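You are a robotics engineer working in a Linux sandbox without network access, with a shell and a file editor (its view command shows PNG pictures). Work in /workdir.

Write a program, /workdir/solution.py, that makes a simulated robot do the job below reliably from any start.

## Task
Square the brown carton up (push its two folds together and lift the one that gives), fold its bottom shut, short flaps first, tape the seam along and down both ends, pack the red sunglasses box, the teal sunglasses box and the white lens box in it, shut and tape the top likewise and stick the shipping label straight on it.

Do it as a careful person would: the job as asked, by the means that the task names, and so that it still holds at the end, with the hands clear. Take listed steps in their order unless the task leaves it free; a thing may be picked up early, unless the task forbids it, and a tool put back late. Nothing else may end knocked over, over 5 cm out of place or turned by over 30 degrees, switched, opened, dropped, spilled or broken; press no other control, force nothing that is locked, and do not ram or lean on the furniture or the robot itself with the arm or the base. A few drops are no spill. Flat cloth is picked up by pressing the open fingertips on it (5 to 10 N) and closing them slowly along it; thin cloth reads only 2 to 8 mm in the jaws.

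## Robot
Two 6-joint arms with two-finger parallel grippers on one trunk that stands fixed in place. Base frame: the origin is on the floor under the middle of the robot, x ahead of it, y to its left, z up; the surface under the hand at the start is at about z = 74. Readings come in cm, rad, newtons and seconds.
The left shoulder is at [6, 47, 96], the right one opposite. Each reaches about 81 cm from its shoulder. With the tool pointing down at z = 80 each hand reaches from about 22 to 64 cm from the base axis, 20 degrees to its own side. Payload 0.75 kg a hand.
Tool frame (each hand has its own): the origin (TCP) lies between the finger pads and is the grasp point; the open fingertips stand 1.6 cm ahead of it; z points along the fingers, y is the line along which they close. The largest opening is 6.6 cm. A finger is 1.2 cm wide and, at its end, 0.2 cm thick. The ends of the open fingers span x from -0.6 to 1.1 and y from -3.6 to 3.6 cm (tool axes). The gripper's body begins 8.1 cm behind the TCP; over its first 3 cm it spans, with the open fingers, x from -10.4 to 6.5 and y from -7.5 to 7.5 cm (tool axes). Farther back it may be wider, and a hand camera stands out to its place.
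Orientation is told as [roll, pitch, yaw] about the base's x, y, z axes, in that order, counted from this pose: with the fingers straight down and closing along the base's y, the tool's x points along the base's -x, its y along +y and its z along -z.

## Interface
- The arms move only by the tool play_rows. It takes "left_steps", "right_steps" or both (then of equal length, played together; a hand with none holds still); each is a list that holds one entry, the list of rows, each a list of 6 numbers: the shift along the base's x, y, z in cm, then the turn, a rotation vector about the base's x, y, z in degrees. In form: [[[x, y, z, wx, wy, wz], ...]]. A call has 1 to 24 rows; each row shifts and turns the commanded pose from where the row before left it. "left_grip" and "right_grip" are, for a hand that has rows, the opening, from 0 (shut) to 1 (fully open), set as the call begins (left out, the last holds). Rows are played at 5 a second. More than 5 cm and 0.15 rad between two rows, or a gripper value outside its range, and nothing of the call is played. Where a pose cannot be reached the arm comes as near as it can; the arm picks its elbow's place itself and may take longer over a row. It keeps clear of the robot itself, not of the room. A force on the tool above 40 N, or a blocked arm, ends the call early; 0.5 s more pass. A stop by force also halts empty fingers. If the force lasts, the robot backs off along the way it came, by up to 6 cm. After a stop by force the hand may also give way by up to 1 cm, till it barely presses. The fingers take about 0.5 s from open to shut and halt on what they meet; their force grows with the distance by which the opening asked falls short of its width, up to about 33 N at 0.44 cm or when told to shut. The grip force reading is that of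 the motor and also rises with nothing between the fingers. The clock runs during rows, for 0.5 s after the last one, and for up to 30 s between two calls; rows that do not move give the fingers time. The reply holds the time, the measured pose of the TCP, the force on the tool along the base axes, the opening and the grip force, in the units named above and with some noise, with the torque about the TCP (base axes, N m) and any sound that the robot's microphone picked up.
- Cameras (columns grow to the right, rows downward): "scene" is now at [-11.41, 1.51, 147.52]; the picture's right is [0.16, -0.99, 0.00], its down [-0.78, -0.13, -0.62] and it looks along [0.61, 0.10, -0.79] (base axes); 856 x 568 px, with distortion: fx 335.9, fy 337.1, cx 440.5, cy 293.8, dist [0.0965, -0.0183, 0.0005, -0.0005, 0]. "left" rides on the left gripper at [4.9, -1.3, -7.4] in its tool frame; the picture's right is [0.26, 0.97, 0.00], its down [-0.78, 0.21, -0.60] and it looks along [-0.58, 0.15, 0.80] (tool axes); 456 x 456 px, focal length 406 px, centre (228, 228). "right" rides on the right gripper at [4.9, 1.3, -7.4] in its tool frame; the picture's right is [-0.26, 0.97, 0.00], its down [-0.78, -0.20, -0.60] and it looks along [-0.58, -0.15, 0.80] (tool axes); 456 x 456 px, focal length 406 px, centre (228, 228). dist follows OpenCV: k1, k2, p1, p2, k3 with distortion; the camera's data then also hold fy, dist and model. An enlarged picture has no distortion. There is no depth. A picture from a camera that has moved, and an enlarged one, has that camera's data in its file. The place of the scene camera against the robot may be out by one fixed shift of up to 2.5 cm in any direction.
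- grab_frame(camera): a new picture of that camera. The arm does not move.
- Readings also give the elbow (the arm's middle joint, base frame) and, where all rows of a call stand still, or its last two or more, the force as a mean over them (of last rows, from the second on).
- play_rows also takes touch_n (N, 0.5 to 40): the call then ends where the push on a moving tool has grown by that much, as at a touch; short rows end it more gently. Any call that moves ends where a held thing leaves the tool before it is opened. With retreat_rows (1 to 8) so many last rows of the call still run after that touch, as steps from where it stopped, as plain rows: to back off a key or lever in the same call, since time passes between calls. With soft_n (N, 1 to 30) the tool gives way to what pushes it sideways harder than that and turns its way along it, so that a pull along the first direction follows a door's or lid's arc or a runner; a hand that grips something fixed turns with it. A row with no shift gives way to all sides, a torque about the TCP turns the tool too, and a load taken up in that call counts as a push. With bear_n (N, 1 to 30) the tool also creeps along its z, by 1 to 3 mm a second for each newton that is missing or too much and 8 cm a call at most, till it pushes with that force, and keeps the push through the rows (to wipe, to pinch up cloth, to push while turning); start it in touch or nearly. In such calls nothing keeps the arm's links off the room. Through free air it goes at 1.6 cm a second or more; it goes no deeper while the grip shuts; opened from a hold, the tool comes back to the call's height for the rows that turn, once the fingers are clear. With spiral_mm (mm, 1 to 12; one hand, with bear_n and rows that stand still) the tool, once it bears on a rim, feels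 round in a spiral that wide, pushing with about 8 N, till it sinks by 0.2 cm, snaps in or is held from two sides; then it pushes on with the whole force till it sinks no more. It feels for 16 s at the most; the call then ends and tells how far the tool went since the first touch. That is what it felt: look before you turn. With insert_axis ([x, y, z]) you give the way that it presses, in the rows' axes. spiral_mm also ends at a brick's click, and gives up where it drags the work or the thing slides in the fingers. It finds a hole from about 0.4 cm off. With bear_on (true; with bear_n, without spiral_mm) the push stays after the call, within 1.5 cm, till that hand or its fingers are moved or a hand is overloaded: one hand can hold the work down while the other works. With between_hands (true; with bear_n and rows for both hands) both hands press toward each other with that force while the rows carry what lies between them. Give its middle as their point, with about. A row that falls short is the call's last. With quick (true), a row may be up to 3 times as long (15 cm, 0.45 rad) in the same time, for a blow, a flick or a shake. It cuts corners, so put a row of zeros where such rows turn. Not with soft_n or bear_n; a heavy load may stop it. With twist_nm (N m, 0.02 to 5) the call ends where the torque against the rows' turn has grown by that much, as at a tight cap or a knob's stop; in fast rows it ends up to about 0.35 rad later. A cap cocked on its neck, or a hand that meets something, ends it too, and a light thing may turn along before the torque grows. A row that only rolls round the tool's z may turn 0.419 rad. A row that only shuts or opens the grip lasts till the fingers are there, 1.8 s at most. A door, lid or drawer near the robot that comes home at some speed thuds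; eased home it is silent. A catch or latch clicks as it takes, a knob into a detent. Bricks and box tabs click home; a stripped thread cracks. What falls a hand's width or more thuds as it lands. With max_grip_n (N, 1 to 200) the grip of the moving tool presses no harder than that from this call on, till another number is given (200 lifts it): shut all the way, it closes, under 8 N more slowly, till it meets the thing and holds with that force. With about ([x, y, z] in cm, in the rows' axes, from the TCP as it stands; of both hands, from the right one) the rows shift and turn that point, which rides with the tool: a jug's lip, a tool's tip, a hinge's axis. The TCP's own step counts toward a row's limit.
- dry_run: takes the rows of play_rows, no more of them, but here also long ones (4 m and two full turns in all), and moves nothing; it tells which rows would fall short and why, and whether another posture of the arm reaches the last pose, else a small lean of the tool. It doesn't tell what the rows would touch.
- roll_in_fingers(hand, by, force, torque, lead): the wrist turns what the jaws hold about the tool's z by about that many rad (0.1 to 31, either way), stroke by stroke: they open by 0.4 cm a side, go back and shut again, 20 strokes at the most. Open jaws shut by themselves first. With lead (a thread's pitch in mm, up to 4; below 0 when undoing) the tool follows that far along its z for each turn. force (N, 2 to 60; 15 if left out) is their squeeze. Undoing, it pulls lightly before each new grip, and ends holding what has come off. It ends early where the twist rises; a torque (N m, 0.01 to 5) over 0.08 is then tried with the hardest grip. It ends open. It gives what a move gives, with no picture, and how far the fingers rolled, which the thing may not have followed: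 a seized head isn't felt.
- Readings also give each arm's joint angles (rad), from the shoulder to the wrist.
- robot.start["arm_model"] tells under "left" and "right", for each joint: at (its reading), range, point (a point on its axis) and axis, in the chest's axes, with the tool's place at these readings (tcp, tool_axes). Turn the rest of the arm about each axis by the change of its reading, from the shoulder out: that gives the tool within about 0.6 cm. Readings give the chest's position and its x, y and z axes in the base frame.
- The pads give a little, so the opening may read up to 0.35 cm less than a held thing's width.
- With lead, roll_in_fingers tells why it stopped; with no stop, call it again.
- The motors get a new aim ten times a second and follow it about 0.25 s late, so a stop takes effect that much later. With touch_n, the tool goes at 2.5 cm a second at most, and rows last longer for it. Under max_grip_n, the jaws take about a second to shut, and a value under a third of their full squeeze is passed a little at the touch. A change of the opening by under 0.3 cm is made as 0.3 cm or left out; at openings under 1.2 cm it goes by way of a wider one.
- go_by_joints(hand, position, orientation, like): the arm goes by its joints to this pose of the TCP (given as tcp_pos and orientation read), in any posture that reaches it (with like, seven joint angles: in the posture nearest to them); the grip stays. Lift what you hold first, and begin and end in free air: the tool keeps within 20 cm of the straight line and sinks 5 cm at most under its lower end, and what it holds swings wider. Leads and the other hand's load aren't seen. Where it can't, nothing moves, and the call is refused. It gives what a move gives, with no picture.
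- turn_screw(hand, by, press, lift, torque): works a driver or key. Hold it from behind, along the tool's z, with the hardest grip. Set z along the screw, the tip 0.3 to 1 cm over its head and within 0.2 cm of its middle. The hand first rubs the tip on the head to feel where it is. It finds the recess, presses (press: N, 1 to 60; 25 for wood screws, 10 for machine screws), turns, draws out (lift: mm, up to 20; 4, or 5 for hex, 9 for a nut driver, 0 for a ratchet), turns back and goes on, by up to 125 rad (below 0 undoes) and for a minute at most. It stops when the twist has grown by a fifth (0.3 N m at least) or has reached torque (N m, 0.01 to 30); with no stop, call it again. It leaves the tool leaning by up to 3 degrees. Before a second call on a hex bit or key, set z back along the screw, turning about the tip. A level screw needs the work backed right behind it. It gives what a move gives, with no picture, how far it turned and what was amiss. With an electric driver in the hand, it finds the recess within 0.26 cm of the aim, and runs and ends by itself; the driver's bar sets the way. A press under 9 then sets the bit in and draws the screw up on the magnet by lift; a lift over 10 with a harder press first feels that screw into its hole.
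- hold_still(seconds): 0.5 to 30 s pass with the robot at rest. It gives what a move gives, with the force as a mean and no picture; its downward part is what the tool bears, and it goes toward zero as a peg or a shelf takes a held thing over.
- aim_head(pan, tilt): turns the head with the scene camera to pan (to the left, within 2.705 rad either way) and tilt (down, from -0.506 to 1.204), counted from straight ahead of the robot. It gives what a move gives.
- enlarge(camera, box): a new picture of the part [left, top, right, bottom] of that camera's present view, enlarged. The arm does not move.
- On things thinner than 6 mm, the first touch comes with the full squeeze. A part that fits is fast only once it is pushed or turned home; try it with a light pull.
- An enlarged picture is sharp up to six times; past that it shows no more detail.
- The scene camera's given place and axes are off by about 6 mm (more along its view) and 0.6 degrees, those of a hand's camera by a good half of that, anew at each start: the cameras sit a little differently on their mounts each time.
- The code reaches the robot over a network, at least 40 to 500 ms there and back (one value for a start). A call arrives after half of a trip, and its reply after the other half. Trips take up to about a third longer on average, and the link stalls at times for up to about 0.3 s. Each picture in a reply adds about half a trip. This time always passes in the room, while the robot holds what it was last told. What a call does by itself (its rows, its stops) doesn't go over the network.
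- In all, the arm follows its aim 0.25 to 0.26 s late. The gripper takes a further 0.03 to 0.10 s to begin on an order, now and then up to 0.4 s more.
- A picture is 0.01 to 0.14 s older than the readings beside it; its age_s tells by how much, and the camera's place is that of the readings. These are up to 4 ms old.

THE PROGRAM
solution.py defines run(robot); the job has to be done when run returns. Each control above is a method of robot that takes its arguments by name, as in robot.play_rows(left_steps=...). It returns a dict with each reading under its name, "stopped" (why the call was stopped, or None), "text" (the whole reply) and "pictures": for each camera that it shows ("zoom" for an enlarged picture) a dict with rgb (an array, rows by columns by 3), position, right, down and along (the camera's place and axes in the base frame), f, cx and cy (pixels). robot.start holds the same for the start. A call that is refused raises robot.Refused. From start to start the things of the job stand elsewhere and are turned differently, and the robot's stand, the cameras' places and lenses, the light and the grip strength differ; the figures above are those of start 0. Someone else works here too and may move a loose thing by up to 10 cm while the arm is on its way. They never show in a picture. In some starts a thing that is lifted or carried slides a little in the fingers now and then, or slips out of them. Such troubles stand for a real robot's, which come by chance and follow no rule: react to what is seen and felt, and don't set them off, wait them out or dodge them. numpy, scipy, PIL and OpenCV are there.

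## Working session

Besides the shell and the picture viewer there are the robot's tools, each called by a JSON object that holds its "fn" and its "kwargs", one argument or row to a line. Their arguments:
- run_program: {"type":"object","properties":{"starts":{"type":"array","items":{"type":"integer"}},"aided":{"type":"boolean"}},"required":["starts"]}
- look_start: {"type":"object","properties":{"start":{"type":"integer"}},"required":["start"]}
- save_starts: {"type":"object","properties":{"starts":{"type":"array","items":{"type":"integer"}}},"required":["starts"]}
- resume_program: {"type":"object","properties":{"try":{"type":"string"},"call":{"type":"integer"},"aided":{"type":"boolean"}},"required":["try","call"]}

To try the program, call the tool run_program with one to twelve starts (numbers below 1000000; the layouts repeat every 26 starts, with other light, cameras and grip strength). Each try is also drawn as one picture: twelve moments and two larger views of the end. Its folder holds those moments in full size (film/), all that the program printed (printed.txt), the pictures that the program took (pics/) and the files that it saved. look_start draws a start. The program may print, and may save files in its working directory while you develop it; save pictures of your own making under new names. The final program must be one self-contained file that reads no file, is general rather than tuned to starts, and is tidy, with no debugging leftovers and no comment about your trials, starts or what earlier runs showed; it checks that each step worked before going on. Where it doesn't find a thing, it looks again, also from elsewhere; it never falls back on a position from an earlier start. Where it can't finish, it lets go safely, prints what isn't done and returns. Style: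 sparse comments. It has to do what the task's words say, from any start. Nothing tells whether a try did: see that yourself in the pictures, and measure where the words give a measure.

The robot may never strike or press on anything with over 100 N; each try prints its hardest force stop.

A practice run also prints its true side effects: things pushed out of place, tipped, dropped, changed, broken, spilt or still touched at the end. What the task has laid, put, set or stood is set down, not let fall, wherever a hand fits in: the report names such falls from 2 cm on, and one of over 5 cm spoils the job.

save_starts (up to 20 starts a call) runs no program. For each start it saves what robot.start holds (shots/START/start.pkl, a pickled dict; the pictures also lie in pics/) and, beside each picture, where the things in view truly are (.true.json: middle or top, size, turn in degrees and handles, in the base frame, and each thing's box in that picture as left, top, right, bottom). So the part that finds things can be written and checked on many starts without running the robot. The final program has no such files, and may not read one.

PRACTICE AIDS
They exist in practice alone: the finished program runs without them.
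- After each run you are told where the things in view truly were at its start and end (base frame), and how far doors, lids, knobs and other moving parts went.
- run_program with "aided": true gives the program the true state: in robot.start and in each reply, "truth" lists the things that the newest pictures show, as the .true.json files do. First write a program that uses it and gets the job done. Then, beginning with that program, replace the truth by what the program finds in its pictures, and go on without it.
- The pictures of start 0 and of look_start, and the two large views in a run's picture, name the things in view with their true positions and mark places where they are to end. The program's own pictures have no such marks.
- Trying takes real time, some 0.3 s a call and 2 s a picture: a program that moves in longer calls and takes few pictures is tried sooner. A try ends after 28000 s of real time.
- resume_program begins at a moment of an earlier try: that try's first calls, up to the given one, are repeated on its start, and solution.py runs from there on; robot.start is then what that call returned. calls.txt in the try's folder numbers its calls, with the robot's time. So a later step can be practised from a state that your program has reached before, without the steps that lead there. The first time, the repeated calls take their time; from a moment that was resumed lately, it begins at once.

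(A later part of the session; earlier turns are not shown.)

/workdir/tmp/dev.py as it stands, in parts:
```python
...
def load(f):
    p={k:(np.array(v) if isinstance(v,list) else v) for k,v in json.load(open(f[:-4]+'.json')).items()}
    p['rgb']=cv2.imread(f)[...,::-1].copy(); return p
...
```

```bash
cd /workdir && ls src exp old tmp | head -120 && cat old/plan.py | sed -n '1,400p' | grep -n "class Carton" -A70; cat old/rig0.py | grep -n "def zoom" -A40; cat src/base.py
```

```text
exp:
cart.py
e1.py
e10.py
e11.py
e12.py
e13.py
e14.py
e15.py
e16.py
e17.py
e18.py
e19.py
e2.py
e20.py
e21.py
e22.py
e23.py
e24.py
e25.py
e26.py
e27.py
e3.py
e4.py
e5.py
e6.py
e7.py
e8.py
e9.py
gunlib.py
stand.py

old:
base.py
mk.sh
plan.py
rig0.py

src:
10_core.py
base.py

tmp:
dev.py
fr.py
lay.py
m.png
m2.png
mont.py
plan1.py
plan2.py
plan3.py
t.py
t1.py
47:class Carton:
48-    """The carton as it stands: its middle, its heading, the height of its upper rim and the angle of its walls."""
49-    LONG, WIDE, FLAP, BOARD = 12.0, 8.5, 8.5, 0.36
50-
51-    def __init__(self, x, y, yaw, rim, corner=90.0):
52-        self.middle, self.yaw, self.corner = vec(x, y, rim), yaw, corner
53-        self.a, self.b = heading(yaw), heading(yaw + corner)
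54-
55-    def hinge(self, kind, k):
56-        """The middle of a flap's crease, the way into the carton from there and half the crease."""
57-        if kind == "short":
58-            return self.middle + k * self.LONG * self.a - 0.4 * EZ, k * np.cross(EZ, self.b), self.WIDE * self.b
59-        return self.middle + k * self.WIDE * self.b, -k * np.cross(EZ, self.a), self.LONG * self.a
60-
61-    def on_flap(self, kind, k, angle, out, along=0.0):
62-        """A point on the outer face of a flap that is folded in by this angle."""
63-        H, u, half = self.hinge(kind, k)
64-        s, c = np.sin(np.radians(angle)), np.cos(np.radians(angle))
65-        return H + along * unit(half) + out * (s * u + c * EZ) + self.BOARD * (s * EZ - c * u)
66-
67-    def flap(self, kind, k, angle=0.0):
68-        H, u, half = self.hinge(kind, k)
69-        d = np.sin(np.radians(angle)) * u + np.cos(np.radians(angle)) * EZ
70-        axes = np.column_stack([unit(half), d, np.cross(unit(half), d)])
71-        return block(H + d * self.FLAP / 2, axes, (2 * np.linalg.norm(half), self.FLAP, 0.7))
72-
73-    def walls(self):
74-        out = []
75-        for kind in ("short", "long"):
76-            for k in (-1, 1):
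77-                H, u, half = self.hinge(kind, k)
78-                size = 2 * np.linalg.norm(half), H[2] - TABLE, 0.7
79-                out.append(block(H - EZ * size[1] / 2, np.column_stack([unit(half), EZ, u]), size))
80-        return out
91:    def zoom(self, P, rad):
92-        if not hasattr(self, "cam"):
93-            self.cam = self.robot.grab_frame(camera="scene")["pictures"]["scene"]
94-        c = self.cam
95-        d = np.array(P) - c["position"]
96-        z = d @ c["along"]
97-        x, y = d @ c["right"] / z, d @ c["down"] / z
98-        q = x * x + y * y
99-        k = 1 + c["dist"][0] * q + c["dist"][1] * q * q
100-        u, v, r = c["cx"] + c["f"] * x * k, c["cy"] + c["f"] * y * k, rad * c["f"] / z
101-        r = self.robot.enlarge(camera="scene", box=[int(max(0, u - 1.5 * r)), int(max(0, v - r)), int(min(856, u + 1.5 * r)), int(min(568, v + r))])
102-        self.truth = {t["name"]: t for t in r.get("truth", [])}
103-        return r["pictures"]["zoom"]
104-
105-    def angles(self):
106-        T = {t["name"]: t for t in self.state.get("truth", [])}
107-        return {n.replace("brown carton ", ""): t["now"] for n, t in T.items() if "now" in t}
108-np.set_printoptions(suppress=True, precision=2, linewidth=200)
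109-
110-
111-def st(g,tag,P,rad=20):
112-    g.zoom(P,rad); A=g.angles(); t=g.truth.get('brown carton',{})
113-    print(tag,{k.replace('bottom flap','B').replace('top flap','T').replace(' ',''):round(v) for k,v in A.items() if abs(v)>=1 and k not in('back wall','right wall')},t.get('centre'),t.get('yaw'),t.get('tilt'))
import numpy as np
import cv2
from scipy.optimize import least_squares
from scipy.spatial.transform import Rotation as Rot

TABLE = 74.0
EX, EY, EZ = np.eye(3)
DOWN = np.diag([-1.0, 1.0, -1.0])
SHOULDER = {"left": np.array([6.0, 47.0, 96.0]), "right": np.array([6.0, -47.0, 96.0])}


def vec(*v):
    return np.array(v, float)


def unit(v):
    v = np.asarray(v, float)
    return v / (np.linalg.norm(v) + 1e-12)


def turn(axis, deg):
    return Rot.from_rotvec(unit(axis) * np.radians(deg)).as_matrix()


def rotvec(R):
    return np.degrees(Rot.from_matrix(R).as_rotvec())


def from_rotvec(w):
    return Rot.from_rotvec(np.radians(w)).as_matrix()


def wrap(a, period=360.0):
    return (a + period / 2) % period - period / 2


def heading(deg):
    return vec(np.cos(np.radians(deg)), np.sin(np.radians(deg)), 0)


def azimuth(v):
    return float(np.degrees(np.arctan2(v[1], v[0])))


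def tool(z, y):
    """Tool axes with the fingers along z, closing as nearly as possible along y."""
    z = unit(z)
    y = unit(np.asarray(y, float) - z * np.dot(y, z))
    return np.column_stack([np.cross(y, z), y, z])


def leaning(yaw, lean):
    """Fingers down, leaning by so many degrees toward the heading yaw; hand camera below."""
    return turn(EZ, yaw) @ turn(EY, -lean) @ DOWN


def joints(side, p, R):
    """Elbow-up joint angles of a pose and the reach that is left (cm)."""
    w = p - 20.0 * R[:, 2] - SHOULDER[side]
    az = np.arctan2(w[1], w[0])
    r, d = np.hypot(w[0], w[1]), np.linalg.norm(w)
    a, b = 30.594, 30.0
    bend = np.arccos(np.clip((d * d - a * a - b * b) / (2 * a * b), -1, 1))
    upper = np.arctan2(r, w[2]) - np.arctan2(b * np.sin(bend), a + b * np.cos(bend))
    fore = turn(EZ, np.degrees(az)) @ turn(EY, np.degrees(upper + bend) - 90)
    M = fore.T @ R @ np.array([[0, 0, -1.0], [0, 1, 0], [1, 0, 0]])
    pitch = np.arccos(np.clip(M[0, 0], -1, 1))
    roll, twist = np.arctan2(M[1, 0], -M[2, 0]), np.arctan2(M[0, 1], M[0, 2])
    return np.array([az, upper - 0.1974, bend + 0.1974, roll, pitch, twist]), a + b - d


def project(pic, P):
    d = np.asarray(P, float) - pic["position"]
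    z = np.maximum(d @ pic["along"], 1e-3)
    x, y = d @ pic["right"] / z, d @ pic["down"] / z
    if "dist" in pic:
        k1, k2, p1, p2, k3 = pic["dist"]
        q = np.minimum(x * x + y * y, 4.0)
        k = 1 + q * (k1 + q * (k2 + q * k3))
        x, y = x * k + 2 * p1 * x * y + p2 * (q + 2 * x * x), y * k + p1 * (q + 2 * y * y) + 2 * p2 * x * y
    return np.stack([pic["cx"] + pic["f"] * x, pic["cy"] + pic.get("fy", pic["f"]) * y], -1)


def sample(pic, P, image=None):
    uv = (project(pic, P) - 0.5).astype(np.float32)
    return cv2.remap(pic["rgb"] if image is None else image, uv[..., 0], uv[..., 1], cv2.INTER_LINEAR)


def grid(origin, a, b, span_a, span_b, step):
    s, t = np.arange(*span_a, step), np.arange(*span_b, step)
    return origin + s[None, :, None] * a + t[:, None, None] * b


LIMITS = np.array([[-175, 175], [-104, 70], [2, 178], [-175, 175], [-105, 126], [-175, 175]], float)


def posture(side, p, R, like):
    """Joint angles (degrees) of a pose, in the wrist posture nearest to like, and the reach left."""
    q, spare = joints(side, p, R)
    q = np.degrees(q)
    both = [q, q * [1, 1, 1, 1, -1, 1] + [0, 0, 0, 180, 0, 180]]
    for c in both:
        c[[3, 5]] = like[[3, 5]] + wrap(c[[3, 5]] - like[[3, 5]])
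    return min(both, key=lambda c: np.abs(c - like)[3:].sum()), spare


def tip(p, R, ahead=1.6):
    return np.asarray(p, float) - ahead * R[:, 2], R


def postures(side, p, R):
    q = np.degrees(joints(side, p, R)[0])
    return [q, wrap(q * [1, 1, 1, 1, -1, 1] + [0, 0, 0, 180, 0, 180])]


def between(path, cm=3.0, deg=4.0):
    yield path[0]
    for (p, R), (q, S) in zip(path, path[1:]):
        w = rotvec(S @ R.T)
        n = int(max(np.linalg.norm(q - p) / cm, np.linalg.norm(w) / deg)) + 1
        for t in np.arange(1, n + 1) / n:
            yield p + t * (q - p), from_rotvec(t * w) @ R


def margin(side, path, q):
    """Least room (degrees) that the joints keep along a path begun in the posture q, and the last posture."""
    least = 90.0
    for p, R in between(path):
        q, spare = posture(side, p, R, q)
        least = min(least, (q - LIMITS[:, 0]).min(), (LIMITS[:, 1] - q).min(), 12 * spare)
    return least, q


def room(side, path):
    return max(margin(side, path, q)[0] for q in postures(side, *path[0]))


def roomiest(side, paths):
    return max(paths, key=lambda path: min(room(side, path), 30))
```

```bash
cd /workdir && cat exp/cart.py; echo ------; cat exp/stand.py; echo -----; cat exp/e24.py; echo ----; cat exp/gunlib.py; echo ----; cat exp/e19.py | head -60; cat pr.sh sh.sh tmp/dev.py
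```

```text
def carton(g):
    T={t['name']:t for t in g.state['truth']}; t=T.get('brown carton')
    if not t: return None
    return vec(*t['centre']),t['yaw'],t['tilt'],T.get('brown carton left wall',{}).get('now')
def diag(t): return np.sqrt(24**2+17**2+2*24*17*np.cos(np.radians(t)))
def touch(g,s,d,n=7,speed=2):
    u=unit(d); end=g.aim[s][0]+d; last=None
    for k in range(5):
        if not g.move(**{s:(end,None)},speed=speed,touch_n=n): return None
        p=g.pose(s)[0]
        if last is not None and (p-last)@u<.2: break
        last=p
    return p
def open_up(g,off=3.0):
    C,yaw,_,_=carton(g); C[2]=74; a=heading(yaw); C=C-off*heading(yaw+90)
    Lf=C-12.2*a; Rf=C+29*a
    RL=leaning(yaw,20)@turn(EZ,180); RR=leaning(yaw+180,22)
    g.enter('right',[tip(Rf+1.8*a+14*EZ,RR)],0); g.enter('left',[tip(Lf-1.0*a+14*EZ,RL)],0)
    g.move(left=tip(Lf-1.0*a+2*EZ,RL),right=tip(Rf+1.8*a+2.5*EZ,RR),speed=10)
    zl,z0=[touch(g,s,-5*EZ)[2] for s in SIDES]; g.show('set')
    H=C+12*a+.4*EZ
    def arc(t): return tip(H+np.interp(t,[10,45],[14.3,15.8])*(np.cos(np.radians(t))*a+np.sin(np.radians(t))*EZ)+(z0-75.6)*EZ,leaning(yaw+180,np.interp(t,[15,50],[22,45])))
    h=.9
    for k in range(5):
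        P=tip(Rf+1.5*a,RR)[0]; P[2]=z0-.8
        g.move(right=(P,RR),speed=4); P[2]=z0+h; g.move(right=(P,RR),speed=2)
        g.move(right=(P-5.5*a,RR),speed=3); dz=g.pose('right')[0][2]-z0; g.show('push')
        if .15<dz<.8:
            g.move(right=(P-5.5*a+4*EZ,RR),speed=3); print(dz,carton(g))
            if carton(g)[3]>5: break
            g.move(right=(P-5.5*a,RR),speed=3)
        else: h+=.42-dz; print('dz',dz)
        g.move(right=(P,RR),speed=3)
    else: raise SystemExit
    g.move(right=[arc(t) for t in (20,30,45,60)],left=[(g.aim['left'][0],None)]*3+[(g.aim['left'][0],leaning(yaw,30)@turn(EZ,180))],speed=5); g.show('60'); print(carton(g))
    return yaw
def tips(g): return [g.pose(s)[0]+1.6*g.pose(s)[1][:,2] for s in SIDES]
def pair(mid,yaw,t,psi,leanL,leanR,roll=0):
    a=heading(yaw); u=np.cos(np.radians(psi))*a+np.sin(np.radians(psi))*EZ; d=diag(t)/2
    Q=turn(u,-roll)
    return tip(mid-d*u,Q@leaning(yaw,leanL)@turn(EZ,180)),tip(mid+d*u,Q@leaning(yaw+180,leanR))

def parts(g): return {t['name'].replace('brown carton ',''):t for t in g.state['truth']}
def frame(g):
    """centre of the tube, long axis a (left->right), short axis b (front->back), n (toward bottom)"""
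    T=parts(g); c=lambda k: vec(*T[k]['centre'])
    try:
        C=(c('brown carton')+c('back wall'))/2; n=unit(vec(*T['back wall']['axis']))
        return C,unit(c('right wall')-c('left wall')),unit(c('back wall')-c('brown carton')),n
    except KeyError: return None
------
class Box:
    def __init__(s,g,end='bottom'):
        s.g=g; s.T={}; s.end=end; s.C=vec(39,-14,87.6); s.look()
    def look(s,tag='',rad=24,at=None):
        s.g.zoom(s.C+vec(0,0,2) if at is None else at,rad); T=parts(s.g); s.T.update(T)
        T.update({k.replace('brown carton ',''):v for k,v in s.g.truth.items()}); s.T.update(T)
        c=lambda k: vec(*s.T[k]['centre'])
        try:
            s.L,s.R,s.F,s.B=c('left wall'),c('right wall'),c('brown carton'),c('back wall')
            s.C=(s.F+s.B)/2; s.a=unit(s.R-s.L); s.b=unit(s.B-s.F)
        except KeyError as e: print('missing',e)
        A={k:T[k]['now'] for k in T if 'now' in T[k] and k not in('back wall','right wall')}
        print(tag,{k.replace('bottom flap','B').replace('top flap','T').replace(' ',''):round(v) for k,v in sorted(A.items()) if abs(v)>=2},s.C,T.get('brown carton',{}).get('yaw'),T.get('brown carton',{}).get('tilt'))
    def model(s,rim=92.7):
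        return Carton(s.C[0],s.C[1],azimuth(s.a),rim,wrap(azimuth(s.b)-azimuth(s.a)))
import itertools
def pusher(side,K,kind,k,ts,blocks,r=5.5,others=None):
    H,u,_=K.hinge(kind,k); best=None
    for hd,lean,roll in itertools.product(range(-90,91,15),(10,20,30,40,50),range(0,360,45)):
        R=leaning(azimuth(u)+hd,lean)@turn(EZ,roll)
        m=merit(side,[tip(K.on_flap(kind,k,t,r),R) for t in ts],blocks,others=others)-abs(hd)/200-abs(lean*np.cos(np.radians(hd))-28)/60
        if best is None or m>best[0]: best=(m,R,hd,lean,roll)
    print('  ',side,kind,round(best[0],2),best[2:]); return best[1]
def push_pair(g,B,K,kind,ks,blocks,stops,r=5.5):
    ts=(-15,45,90,max(stops))
    RL=pusher('left',K,kind,ks[0],ts,blocks,r)
    L=lambda t,rr=r:tip(K.on_flap(kind,ks[0],t,rr),RL)
    RR=pusher('right',K,kind,ks[1],ts,blocks,r,[arm_balls('left',*L(t),0) for t in ts])
    R=lambda t,rr=r:tip(K.on_flap(kind,ks[1],t,rr),RR)
    for s,f in(('left',L),('right',R)): g.enter(s,[(f(-30)[0]+9*EZ,f(0)[1]),f(-30),f(90)],0)
    g.move(left=L(-30),right=R(-30),speed=8); last=-20
    for t in stops:
        ts=np.linspace(last,t,int(abs(t-last)/15)+2)[1:]; last=t
        g.move(left=[L(x) for x in ts],right=[R(x) for x in ts],speed=4); B.look(t); g.show()
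    g.move(**{s:(g.aim[s][0]+5*EZ,None) for s in SIDES},speed=4)
    g.move(**{s:(g.aim[s][0]-12*g.aim[s][1][:,2],None) for s in SIDES}); B.look('free')
def padder(side,K,kind,k,ts,blocks,r=5.5,others=None,gap=4.0,al=0):
    H,u,half=K.hinge(kind,k); best=None
    for lean,sl,q in itertools.product((10,20,30),range(-50,51,10),(1,-1)):
        R=tool(-EZ+np.tan(np.radians(lean))*u+np.tan(np.radians(sl))*unit(half),q*u)
        f=lambda t,rr=r,R=R,q=q:tip(K.on_flap(kind,k,t,rr,al)+gap/2*q*R[:,1],R)
        m=merit(side,[(f(-20)[0]+6*EZ,R)]+[f(t) for t in ts],blocks,gap,others)-abs(sl)/100-abs(lean-20)/30
        if best is None or m>best[0]: best=(m,f,lean,sl,q)
    print('  ',side,kind,round(best[0],2),best[2:]); return best[1]
def pad_pair(g,B,K,kind,ks,blocks,stops,r=5.5,gap=4.0,als=(0,0),leave=True):
    ts=(-15,45,max(stops))
    L=padder('left',K,kind,ks[0],ts,blocks,r,gap=gap,al=als[0])
    R=padder('right',K,kind,ks[1],ts,blocks,r,[arm_balls('left',*L(t),gap) for t in (-20,)+ts],gap=gap,al=als[1])
    for s,f in(('left',L),('right',R)): g.enter(s,[(f(-20)[0]+6*EZ,f(0)[1]),f(-20),f(60)],gap/6.6)
    g.move(left=L(-20),right=R(-20),speed=8); last=-20
    for t in stops:
        ts=np.linspace(last,t,int(abs(t-last)/15)+2)[1:]; last=t
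        g.move(left=[L(x) for x in ts],right=[R(x) for x in ts],speed=4); B.look(t)
    g.show()
    if leave:
        g.move(**{s:(g.aim[s][0]+6*EZ,None) for s in SIDES},speed=4)
        g.move(**{s:(g.aim[s][0]-12*g.aim[s][1][:,2],None) for s in SIDES}); B.look('free')
-----
def run(robot):
    g=Rig(robot); B=Box(g); K=B.model(); off=2.5
    d=12*K.a+off*K.b; S=Carton(*K.middle[:2],azimuth(d)-np.degrees(np.arctan2(off,12)),92.7)
    def at(M,k,t,roll,r=5.5,back=0):
        u=M.hinge('short',k)[1]; z=unit(-EZ+np.tan(np.radians(np.interp(t,[0,70],[12,25])))*u+.25*EX); R=tool(z,roll*u)
        P=M.on_flap('short',k,t,r,k*off)-back*u+.5*EZ
        return tip(P+2.0*roll*R[:,1],R)
    ro={}
    for s,k in(('left',-1),('right',1)):
        ro[s]=max((1,-1),key=lambda q:room(s,[at(K,k,0,q,13,2),at(K,k,0,q),at(S,k,70,q)]))
        g.enter(s,[at(K,k,0,ro[s],14,2),at(K,k,0,ro[s]),at(S,k,70,ro[s])],.6)
    both=lambda M,t,**kw:dict(left=at(M,-1,t,ro['left'],**kw),right=at(M,1,t,ro['right'],**kw))
    g.move(**both(K,0,back=2),speed=6); g.move(**both(K,0),speed=3); B.look('touch')
    for t in(5,15,30,45,60,75):
        g.move(**both(S,t),speed=3); B.look(t)
    g.show()
----
GRIP_P=vec(-4.2,-1.7,-0.8); GRIP_R=leaning(0,42); ROLLER=vec(14.2,-5.1,0)
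def gun_axes(travel,elev):
    X=heading(travel); c,s=np.cos(np.radians(elev)),np.sin(np.radians(elev))
    return np.column_stack([-(X*c+EZ*s),EZ*c-X*s,np.cross(EZ,X)])
def gun_pose(roller,travel,elev):
    A=gun_axes(travel,elev)
    return np.array(roller,float)+A@(GRIP_P-ROLLER),A@GRIP_R
def roller_of(g):
    p,R=g.pose('right'); A=R@GRIP_R.T
    return p+A@(ROLLER-GRIP_P)
def take_gun(g,G,yaw):
    A=turn(EZ,yaw); H=G+A@GRIP_P; R=A@GRIP_R
    g.move(right=(H+10*EZ,R),grips={'right':.65}); g.move(right=(H,None),speed=6); g.settle('right',H); g.show('at','r')
    g.move(right=(g.aim['right'][0],None),grips={'right':0})
    g.move(right=(H+20*EZ,None),speed=8); g.show('up','r')
def gun_truth(g):
    t={x['name']:x for x in g.state.get('truth',[])}.get('red tape gun') or g.truth.get('red tape gun')
    if not t: return None
    c=vec(*t['centre']); h=vec(*t['handles'][0]); A0=g.pose('right')[1]@GRIP_R.T
    def res(w):
        A=from_rotvec(w)@A0
        return np.r_[(A@vec(-9.4,-1.75,0)+c-h)/.05,wrap(azimuth(A[:,0])-t['yaw'])*np.hypot(*A[:2,0])/.4,(np.degrees(np.arccos(A[2,2]))-t['tilt'])/.4,w/20]
    w=least_squares(res,np.zeros(3)).x; A=from_rotvec(w)@A0
    print('   gun err(gunframe)',A0.T@w,'roller',c+A@ROLLER,'read',roller_of(g),'axis',A[:,2],'M',g.state['right_moment'])
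    return c,A
----
def run(robot):
    g=Rig(robot)
    g.move(right=(vec(40,-25,116),None)); g.move(right=(vec(35,-40,116),None)); B=Box(g)
    g.hop('right',vec(30,-45,112),leaning(90,30)@turn(EZ,180),like=[.3,0,0,1.5,0,1.2,-1.2]); print(g.q('right'))
    B=Box(g)
    HL,HR=[vec(*B.T[k+' bottom flap']['pivot']) for k in('left','right')]
    u=unit(np.cross(EZ,B.b)*-1); u*=np.sign(u@B.a); print(HL,HR,u)
    def at(H,u,t,r=6.5):
        out=unit(np.cross(u,EZ)); out*=np.sign(out[0])
        lean=np.interp(t,[0,90,130,160],[35,25,10,0]); t=np.radians(t)
        return tip(H+r*(np.sin(t)*u+np.cos(t)*EZ),turn(np.cross(EZ,out),-12)@leaning(azimuth(u),lean)@turn(EZ,180))
    L=lambda t,r=6.5:at(HL,u,t,r); R=lambda t,r=6.5:at(HR,-u,t,r)
    g.enter('left',[L(-25,12),L(-20),L(90),L(160)],0); g.enter('right',[R(-25,12),R(-20),R(90),R(160)],0)
    g.move(left=L(-20),right=R(-20)); g.show('pre')
    last=-20
    for t in (30,60,90,120):
        ts=np.linspace(last,t,4)[1:]; last=t
        g.move(left=[L(x) for x in ts],right=[R(x) for x in ts],speed=5); B.look(t); g.show()
    ts=[100,80,60,40,20]
    g.move(left=[L(x) for x in ts],right=[R(x) for x in ts],speed=5); B.look('back')
    ts=[40,60,80,100,120,135,150,160]
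    g.move(left=[L(x) for x in ts],right=[R(x) for x in ts],speed=5); B.look('160'); g.show()
    ts=[140,120,100,80,60,40,20]
    g.move(left=[L(x) for x in ts],right=[R(x) for x in ts],speed=5); B.look('back')
    g.wait(10); B.look('later')
#!/bin/bash
cd /workdir; cut -c1-${1:-300} $(ls -d runs/*|tail -1)/printed.txt
#!/bin/bash
# sh.sh pattern cols width [run]
cd /workdir; d=${4:+$(ls -d runs/$4*|tail -1)}; d=${d:-$(ls -d runs/*|tail -1)}
python3 tmp/mont.py tmp/m.png $2 $3 $(ls $d/pics/*.png | grep -v /000_ | grep -E "$1")
import sys,json,glob,os; sys.path[:0]=['/workdir/src','/workdir/tmp']
from base import *
from mont import mont
np.set_printoptions(suppress=True,precision=2,linewidth=200)
def load(f):
    p={k:(np.array(v) if isinstance(v,list) else v) for k,v in json.load(open(f[:-4]+'.json')).items()}
    p['rgb']=cv2.imread(f)[...,::-1].copy(); return p
def ortho(p,o,a,b,sa,sb,step,lines=1):
    im=sample(p,grid(np.array(o,float),a,b,sa,sb,step))[...,::-1].copy()
    ov=im.copy()
    if lines:
        for s in np.arange(np.ceil(sa[0]),sa[1],lines):
            u=int(round((s-sa[0])/step)); cv2.line(ov,(u,0),(u,im.shape[0]),(255,255,0) if s%5==0 else (255,255,255),1)
            if s%5==0: cv2.putText(im,'%d'%s,(u+2,12),0,.45,(255,0,0),1);cv2.putText(ov,'%d'%s,(u+2,12),0,.45,(255,0,0),1)
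        for s in np.arange(np.ceil(sb[0]),sb[1],lines):
            u=int(round((s-sb[0])/step)); cv2.line(ov,(0,u),(im.shape[1],u),(255,255,0) if s%5==0 else (255,255,255),1)
            if s%5==0: cv2.putText(im,'%d'%s,(2,u-2),0,.45,(255,0,0),1);cv2.putText(ov,'%d'%s,(2,u-2),0,.45,(255,0,0),1)
    return cv2.addWeighted(im,.7,ov,.3,0)
def last(): return sorted(glob.glob('/workdir/runs/*'))[-1]
```

View /workdir/start0/pics/000_scene.png

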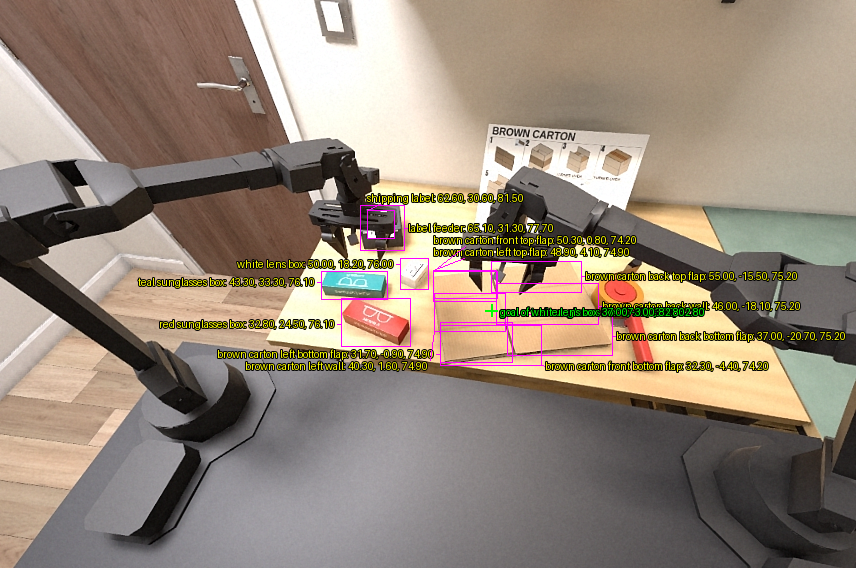

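```bash
cd /workdir && ls shots/5 shots/5/pics; python3 -c "
import json
t=json.load(open('shots/5/pics/'+[f for f in __import__('os').listdir('shots/5/pics') if 'scene' in f and 'true' in f][0]))
for x in (t if isinstance(t,list) else t.get('things',t)): print(x)
"; cat tmp/lay.py; python3 tmp/lay.py | head -40
```

```text
shots/5:
pics
start.pkl

shots/5/pics:
000_left.json
000_left.png
000_left.true.json
000_right.json
000_right.png
000_right.true.json
000_scene.json
000_scene.png
000_scene.true.json
{'name': 'brown carton', 'centre': [49.9, -6.0, 74.2], 'size': [24.0, 10.1, 0.4], 'yaw': -90.0, 'tilt': 0, 'foot_top_z': [74.0, 74.3]}
{'name': 'red sunglasses box', 'centre': [38.6, 12.4, 76.1], 'size': [16.0, 5.4, 4.2], 'yaw': -156.0, 'tilt': 0, 'foot_top_z': [74.0, 78.2], 'box': [326, 307, 383, 388]}
{'name': 'brown carton inside', 'top': [45.4, -6.0, 82.8], 'size': [22.8, 15.8], 'yaw': -90.0}
{'name': 'teal sunglasses box', 'centre': [40.8, 28.2, 76.1], 'size': [16.0, 5.4, 4.2], 'yaw': 39.0, 'tilt': 0, 'foot_top_z': [74.0, 78.2], 'box': [239, 307, 311, 382]}
{'name': 'white lens box', 'centre': [66.0, 11.1, 76.0], 'size': [7.0, 5.0, 4.0], 'yaw': -141.0, 'tilt': 0, 'foot_top_z': [74.0, 78.0], 'box': [347, 235, 383, 270]}
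{'name': 'shipping label', 'centre': [65.9, 24.0, 81.5], 'size': [7.6, 11.4, 0.0], 'yaw': -90.0, 'tilt': 0, 'foot_top_z': [81.4, 81.6], 'box': [285, 220, 326, 256]}
{'name': 'brown carton left bottom flap', 'centre': [40.9, -2.5, 74.9], 'handles': [[37.4, -5.2, 75.0]], 'moves': 'turns', 'axis': [0.0, -1.0, 0.03], 'pivot': [45.2, -2.5, 74.9], 'now': 0.0, 'shut_open': [90.0, 0.0], 'box': [387, 315, 467, 356]}
{'name': 'brown carton front bottom flap', 'centre': [40.5, -6.0, 74.2], 'handles': [[37.0, -2.1, 74.2]], 'moves': 'turns', 'axis': [0.0, 1.0, 0.0], 'pivot': [44.8, -6.0, 74.2], 'now': 0.0, 'shut_open': [90.0, 0.0], 'box': [387, 319, 501, 358]}
{'name': 'brown carton left wall', 'centre': [49.9, -2.5, 74.9], 'moves': 'turns', 'axis': [-1.0, 0.0, 0.0], 'pivot': [49.9, -11.0, 75.0], 'now': 2.0, 'shut_open': [90.0, 0.0], 'box': [386, 283, 464, 322]}
{'name': 'brown carton back bottom flap', 'centre': [40.5, -23.0, 75.2], 'handles': [[37.0, -26.9, 75.2]], 'moves': 'turns', 'axis': [0.0, -1.0, 0.0], 'pivot': [44.8, -23.0, 75.2], 'now': 0.0, 'shut_open': [90.0, 0.0], 'box': [466, 310, 584, 351]}
{'name': 'brown carton right bottom flap', 'centre': [40.9, -26.5, 74.5], 'handles': [[37.4, -23.8, 74.4]], 'moves': 'turns', 'axis': [0.0, 1.0, -0.03], 'pivot': [45.2, -26.5, 74.5], 'now': -0.0, 'shut_open': [90.0, 0.0], 'box': [503, 346, 545, 350]}
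{'name': 'label feeder', 'centre': [68.5, 24.0, 77.7], 'size': [12.0, 11.8, 7.5], 'yaw': -90.0, 'tilt': 0, 'foot_top_z': [74.0, 81.5], 'box': [278, 214, 341, 269]}
{'name': 'brown carton back wall', 'centre': [49.9, -23.0, 75.2], 'moves': 'turns', 'axis': [-1.0, 0.0, 0.0], 'pivot': [49.9, -35.0, 75.0], 'now': 178.0, 'shut_open': [90.0, 0.0], 'box': [459, 275, 574, 318]}
{'name': 'brown carton left top flap', 'centre': [58.9, -2.5, 74.9], 'handles': [[62.4, -2.5, 74.9]], 'moves': 'turns', 'axis': [0.0, 1.0, -0.03], 'pivot': [54.6, -2.5, 74.9], 'now': 0.0, 'shut_open': [90.0, 0.0], 'box': [388, 257, 459, 289]}
{'name': 'brown carton front top flap', 'centre': [59.3, -6.0, 74.2], 'handles': [[62.8, -6.0, 74.2]], 'moves': 'turns', 'axis': [0.0, -1.0, 0.0], 'pivot': [55.0, -6.0, 74.2], 'now': 0.0, 'shut_open': [90.0, 0.0], 'box': [455, 259, 460, 283]}
{'name': 'brown carton back top flap', 'centre': [59.3, -23.0, 75.2], 'handles': [[62.8, -23.0, 75.2]], 'moves': 'turns', 'axis': [0.0, 1.0, 0.0], 'pivot': [55.0, -23.0, 75.2], 'now': 0.0, 'shut_open': [90.0, 0.0], 'box': [457, 251, 560, 282]}
import json,glob,numpy as np,cv2
im=np.full((3*430,5*400,3),255,np.uint8)
for k in range(13):
    T={}
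    for f in glob.glob(f'shots/{k}/pics/*.true.json'):
        d=json.load(open(f)); d=d if isinstance(d,list) else d.get('things',d)
        for t in d: T[t['name']]=t
    ox,oy=(k%5)*400+170,(k//5)*430+330
    px=lambda x,y:(int(ox-3*y),int(oy-3*x))
    def rect(c,sz,yaw,col):
        a=np.array([np.cos(np.radians(yaw)),np.sin(np.radians(yaw))]); b=np.array([-a[1],a[0]])
        P=[np.array(c[:2])+i*a*sz[0]/2+j*b*sz[1]/2 for i,j in((1,1),(1,-1),(-1,-1),(-1,1))]
        cv2.polylines(im,[np.array([px(*p) for p in P])],True,col,2)
    for n,col in(('red sunglasses box',(0,0,255)),('teal sunglasses box',(160,160,0)),('white lens box',(120,120,120)),('label feeder',(0,0,0)),('red tape gun',(0,120,255))):
        if n in T: rect(T[n]['centre'],T[n]['size'],T[n]['yaw'],col)
    if 'brown carton' not in T:
        w=T['brown carton back wall']; yy=np.degrees(np.arctan2(w['axis'][1],w['axis'][0]))+90; T['brown carton']={'yaw':yy,'centre':np.array(w['centre'][:2])-17*np.array([np.cos(np.radians(yy)),np.sin(np.radians(yy))])}
    c=T['brown carton']; y=np.radians(c['yaw']); m=np.array(c['centre'][:2])+8.5*np.array([np.cos(y),np.sin(y)])
    rect(m,(41,27.2),c['yaw'],(30,80,140)); print(k,np.round(m),c['yaw'],[ (n[:4],T[n]['centre'][:2],T[n]['yaw']) for n in ('red tape gun','label feeder') if n in T])
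    for s in(47,-47):
        cv2.circle(im,px(6,s),4,(0,0,0),-1); cv2.ellipse(im,px(6,s),(180,180),0,270 if s>0 else 180,360 if s>0 else 270,(200,200,200),1)
    cv2.line(im,px(17,55),px(17,-70),(0,0,0),1); cv2.line(im,px(0,0),px(80,0),(220,220,220),1); cv2.putText(im,str(k),px(85,50),0,.8,(0,0,0),2)
cv2.imwrite('tmp/m.png',cv2.resize(im,None,fx=.75,fy=.75,interpolation=cv2.INTER_AREA))
0 [ 44. -10.] -74.0 [('labe', [65.1, 31.3], -75.0)]
1 [ 37. -21.] -76.0 [('labe', [60.9, 22.4], -93.0)]
2 [ 50. -28.] 259.02775976218834 [('red ', [47.7, -55.5], 5.0)]
3 [ 35. -28.] -96.0 [('labe', [52.7, 17.8], -101.0)]
4 [ 40. -32.] 270.0 [('red ', [48.3, -63.4], 20.0), ('labe', [59.8, 13.5], -73.0)]
5 [ 50. -14.] -90.0 [('labe', [68.5, 24.0], -90.0)]
6 [ 33. -16.] 265.9958270592906 [('labe', [59.2, 26.2], -102.0)]
7 [ 42. -17.] 246.27160892404746 [('labe', [63.1, 26.2], -78.0)]
8 [ 36. -26.] -81.0 [('red ', [46.5, -63.6], 18.0)]
9 [ 33. -22.] -91.0 [('labe', [62.4, 19.2], -89.0)]
10 [ 45. -24.] -64.0 [('red ', [49.2, -54.6], 16.0), ('labe', [65.5, 14.4], -83.0)]
11 [ 51. -25.] -96.0 []
12 [ 45. -35.] -77.90524292298792 []
```

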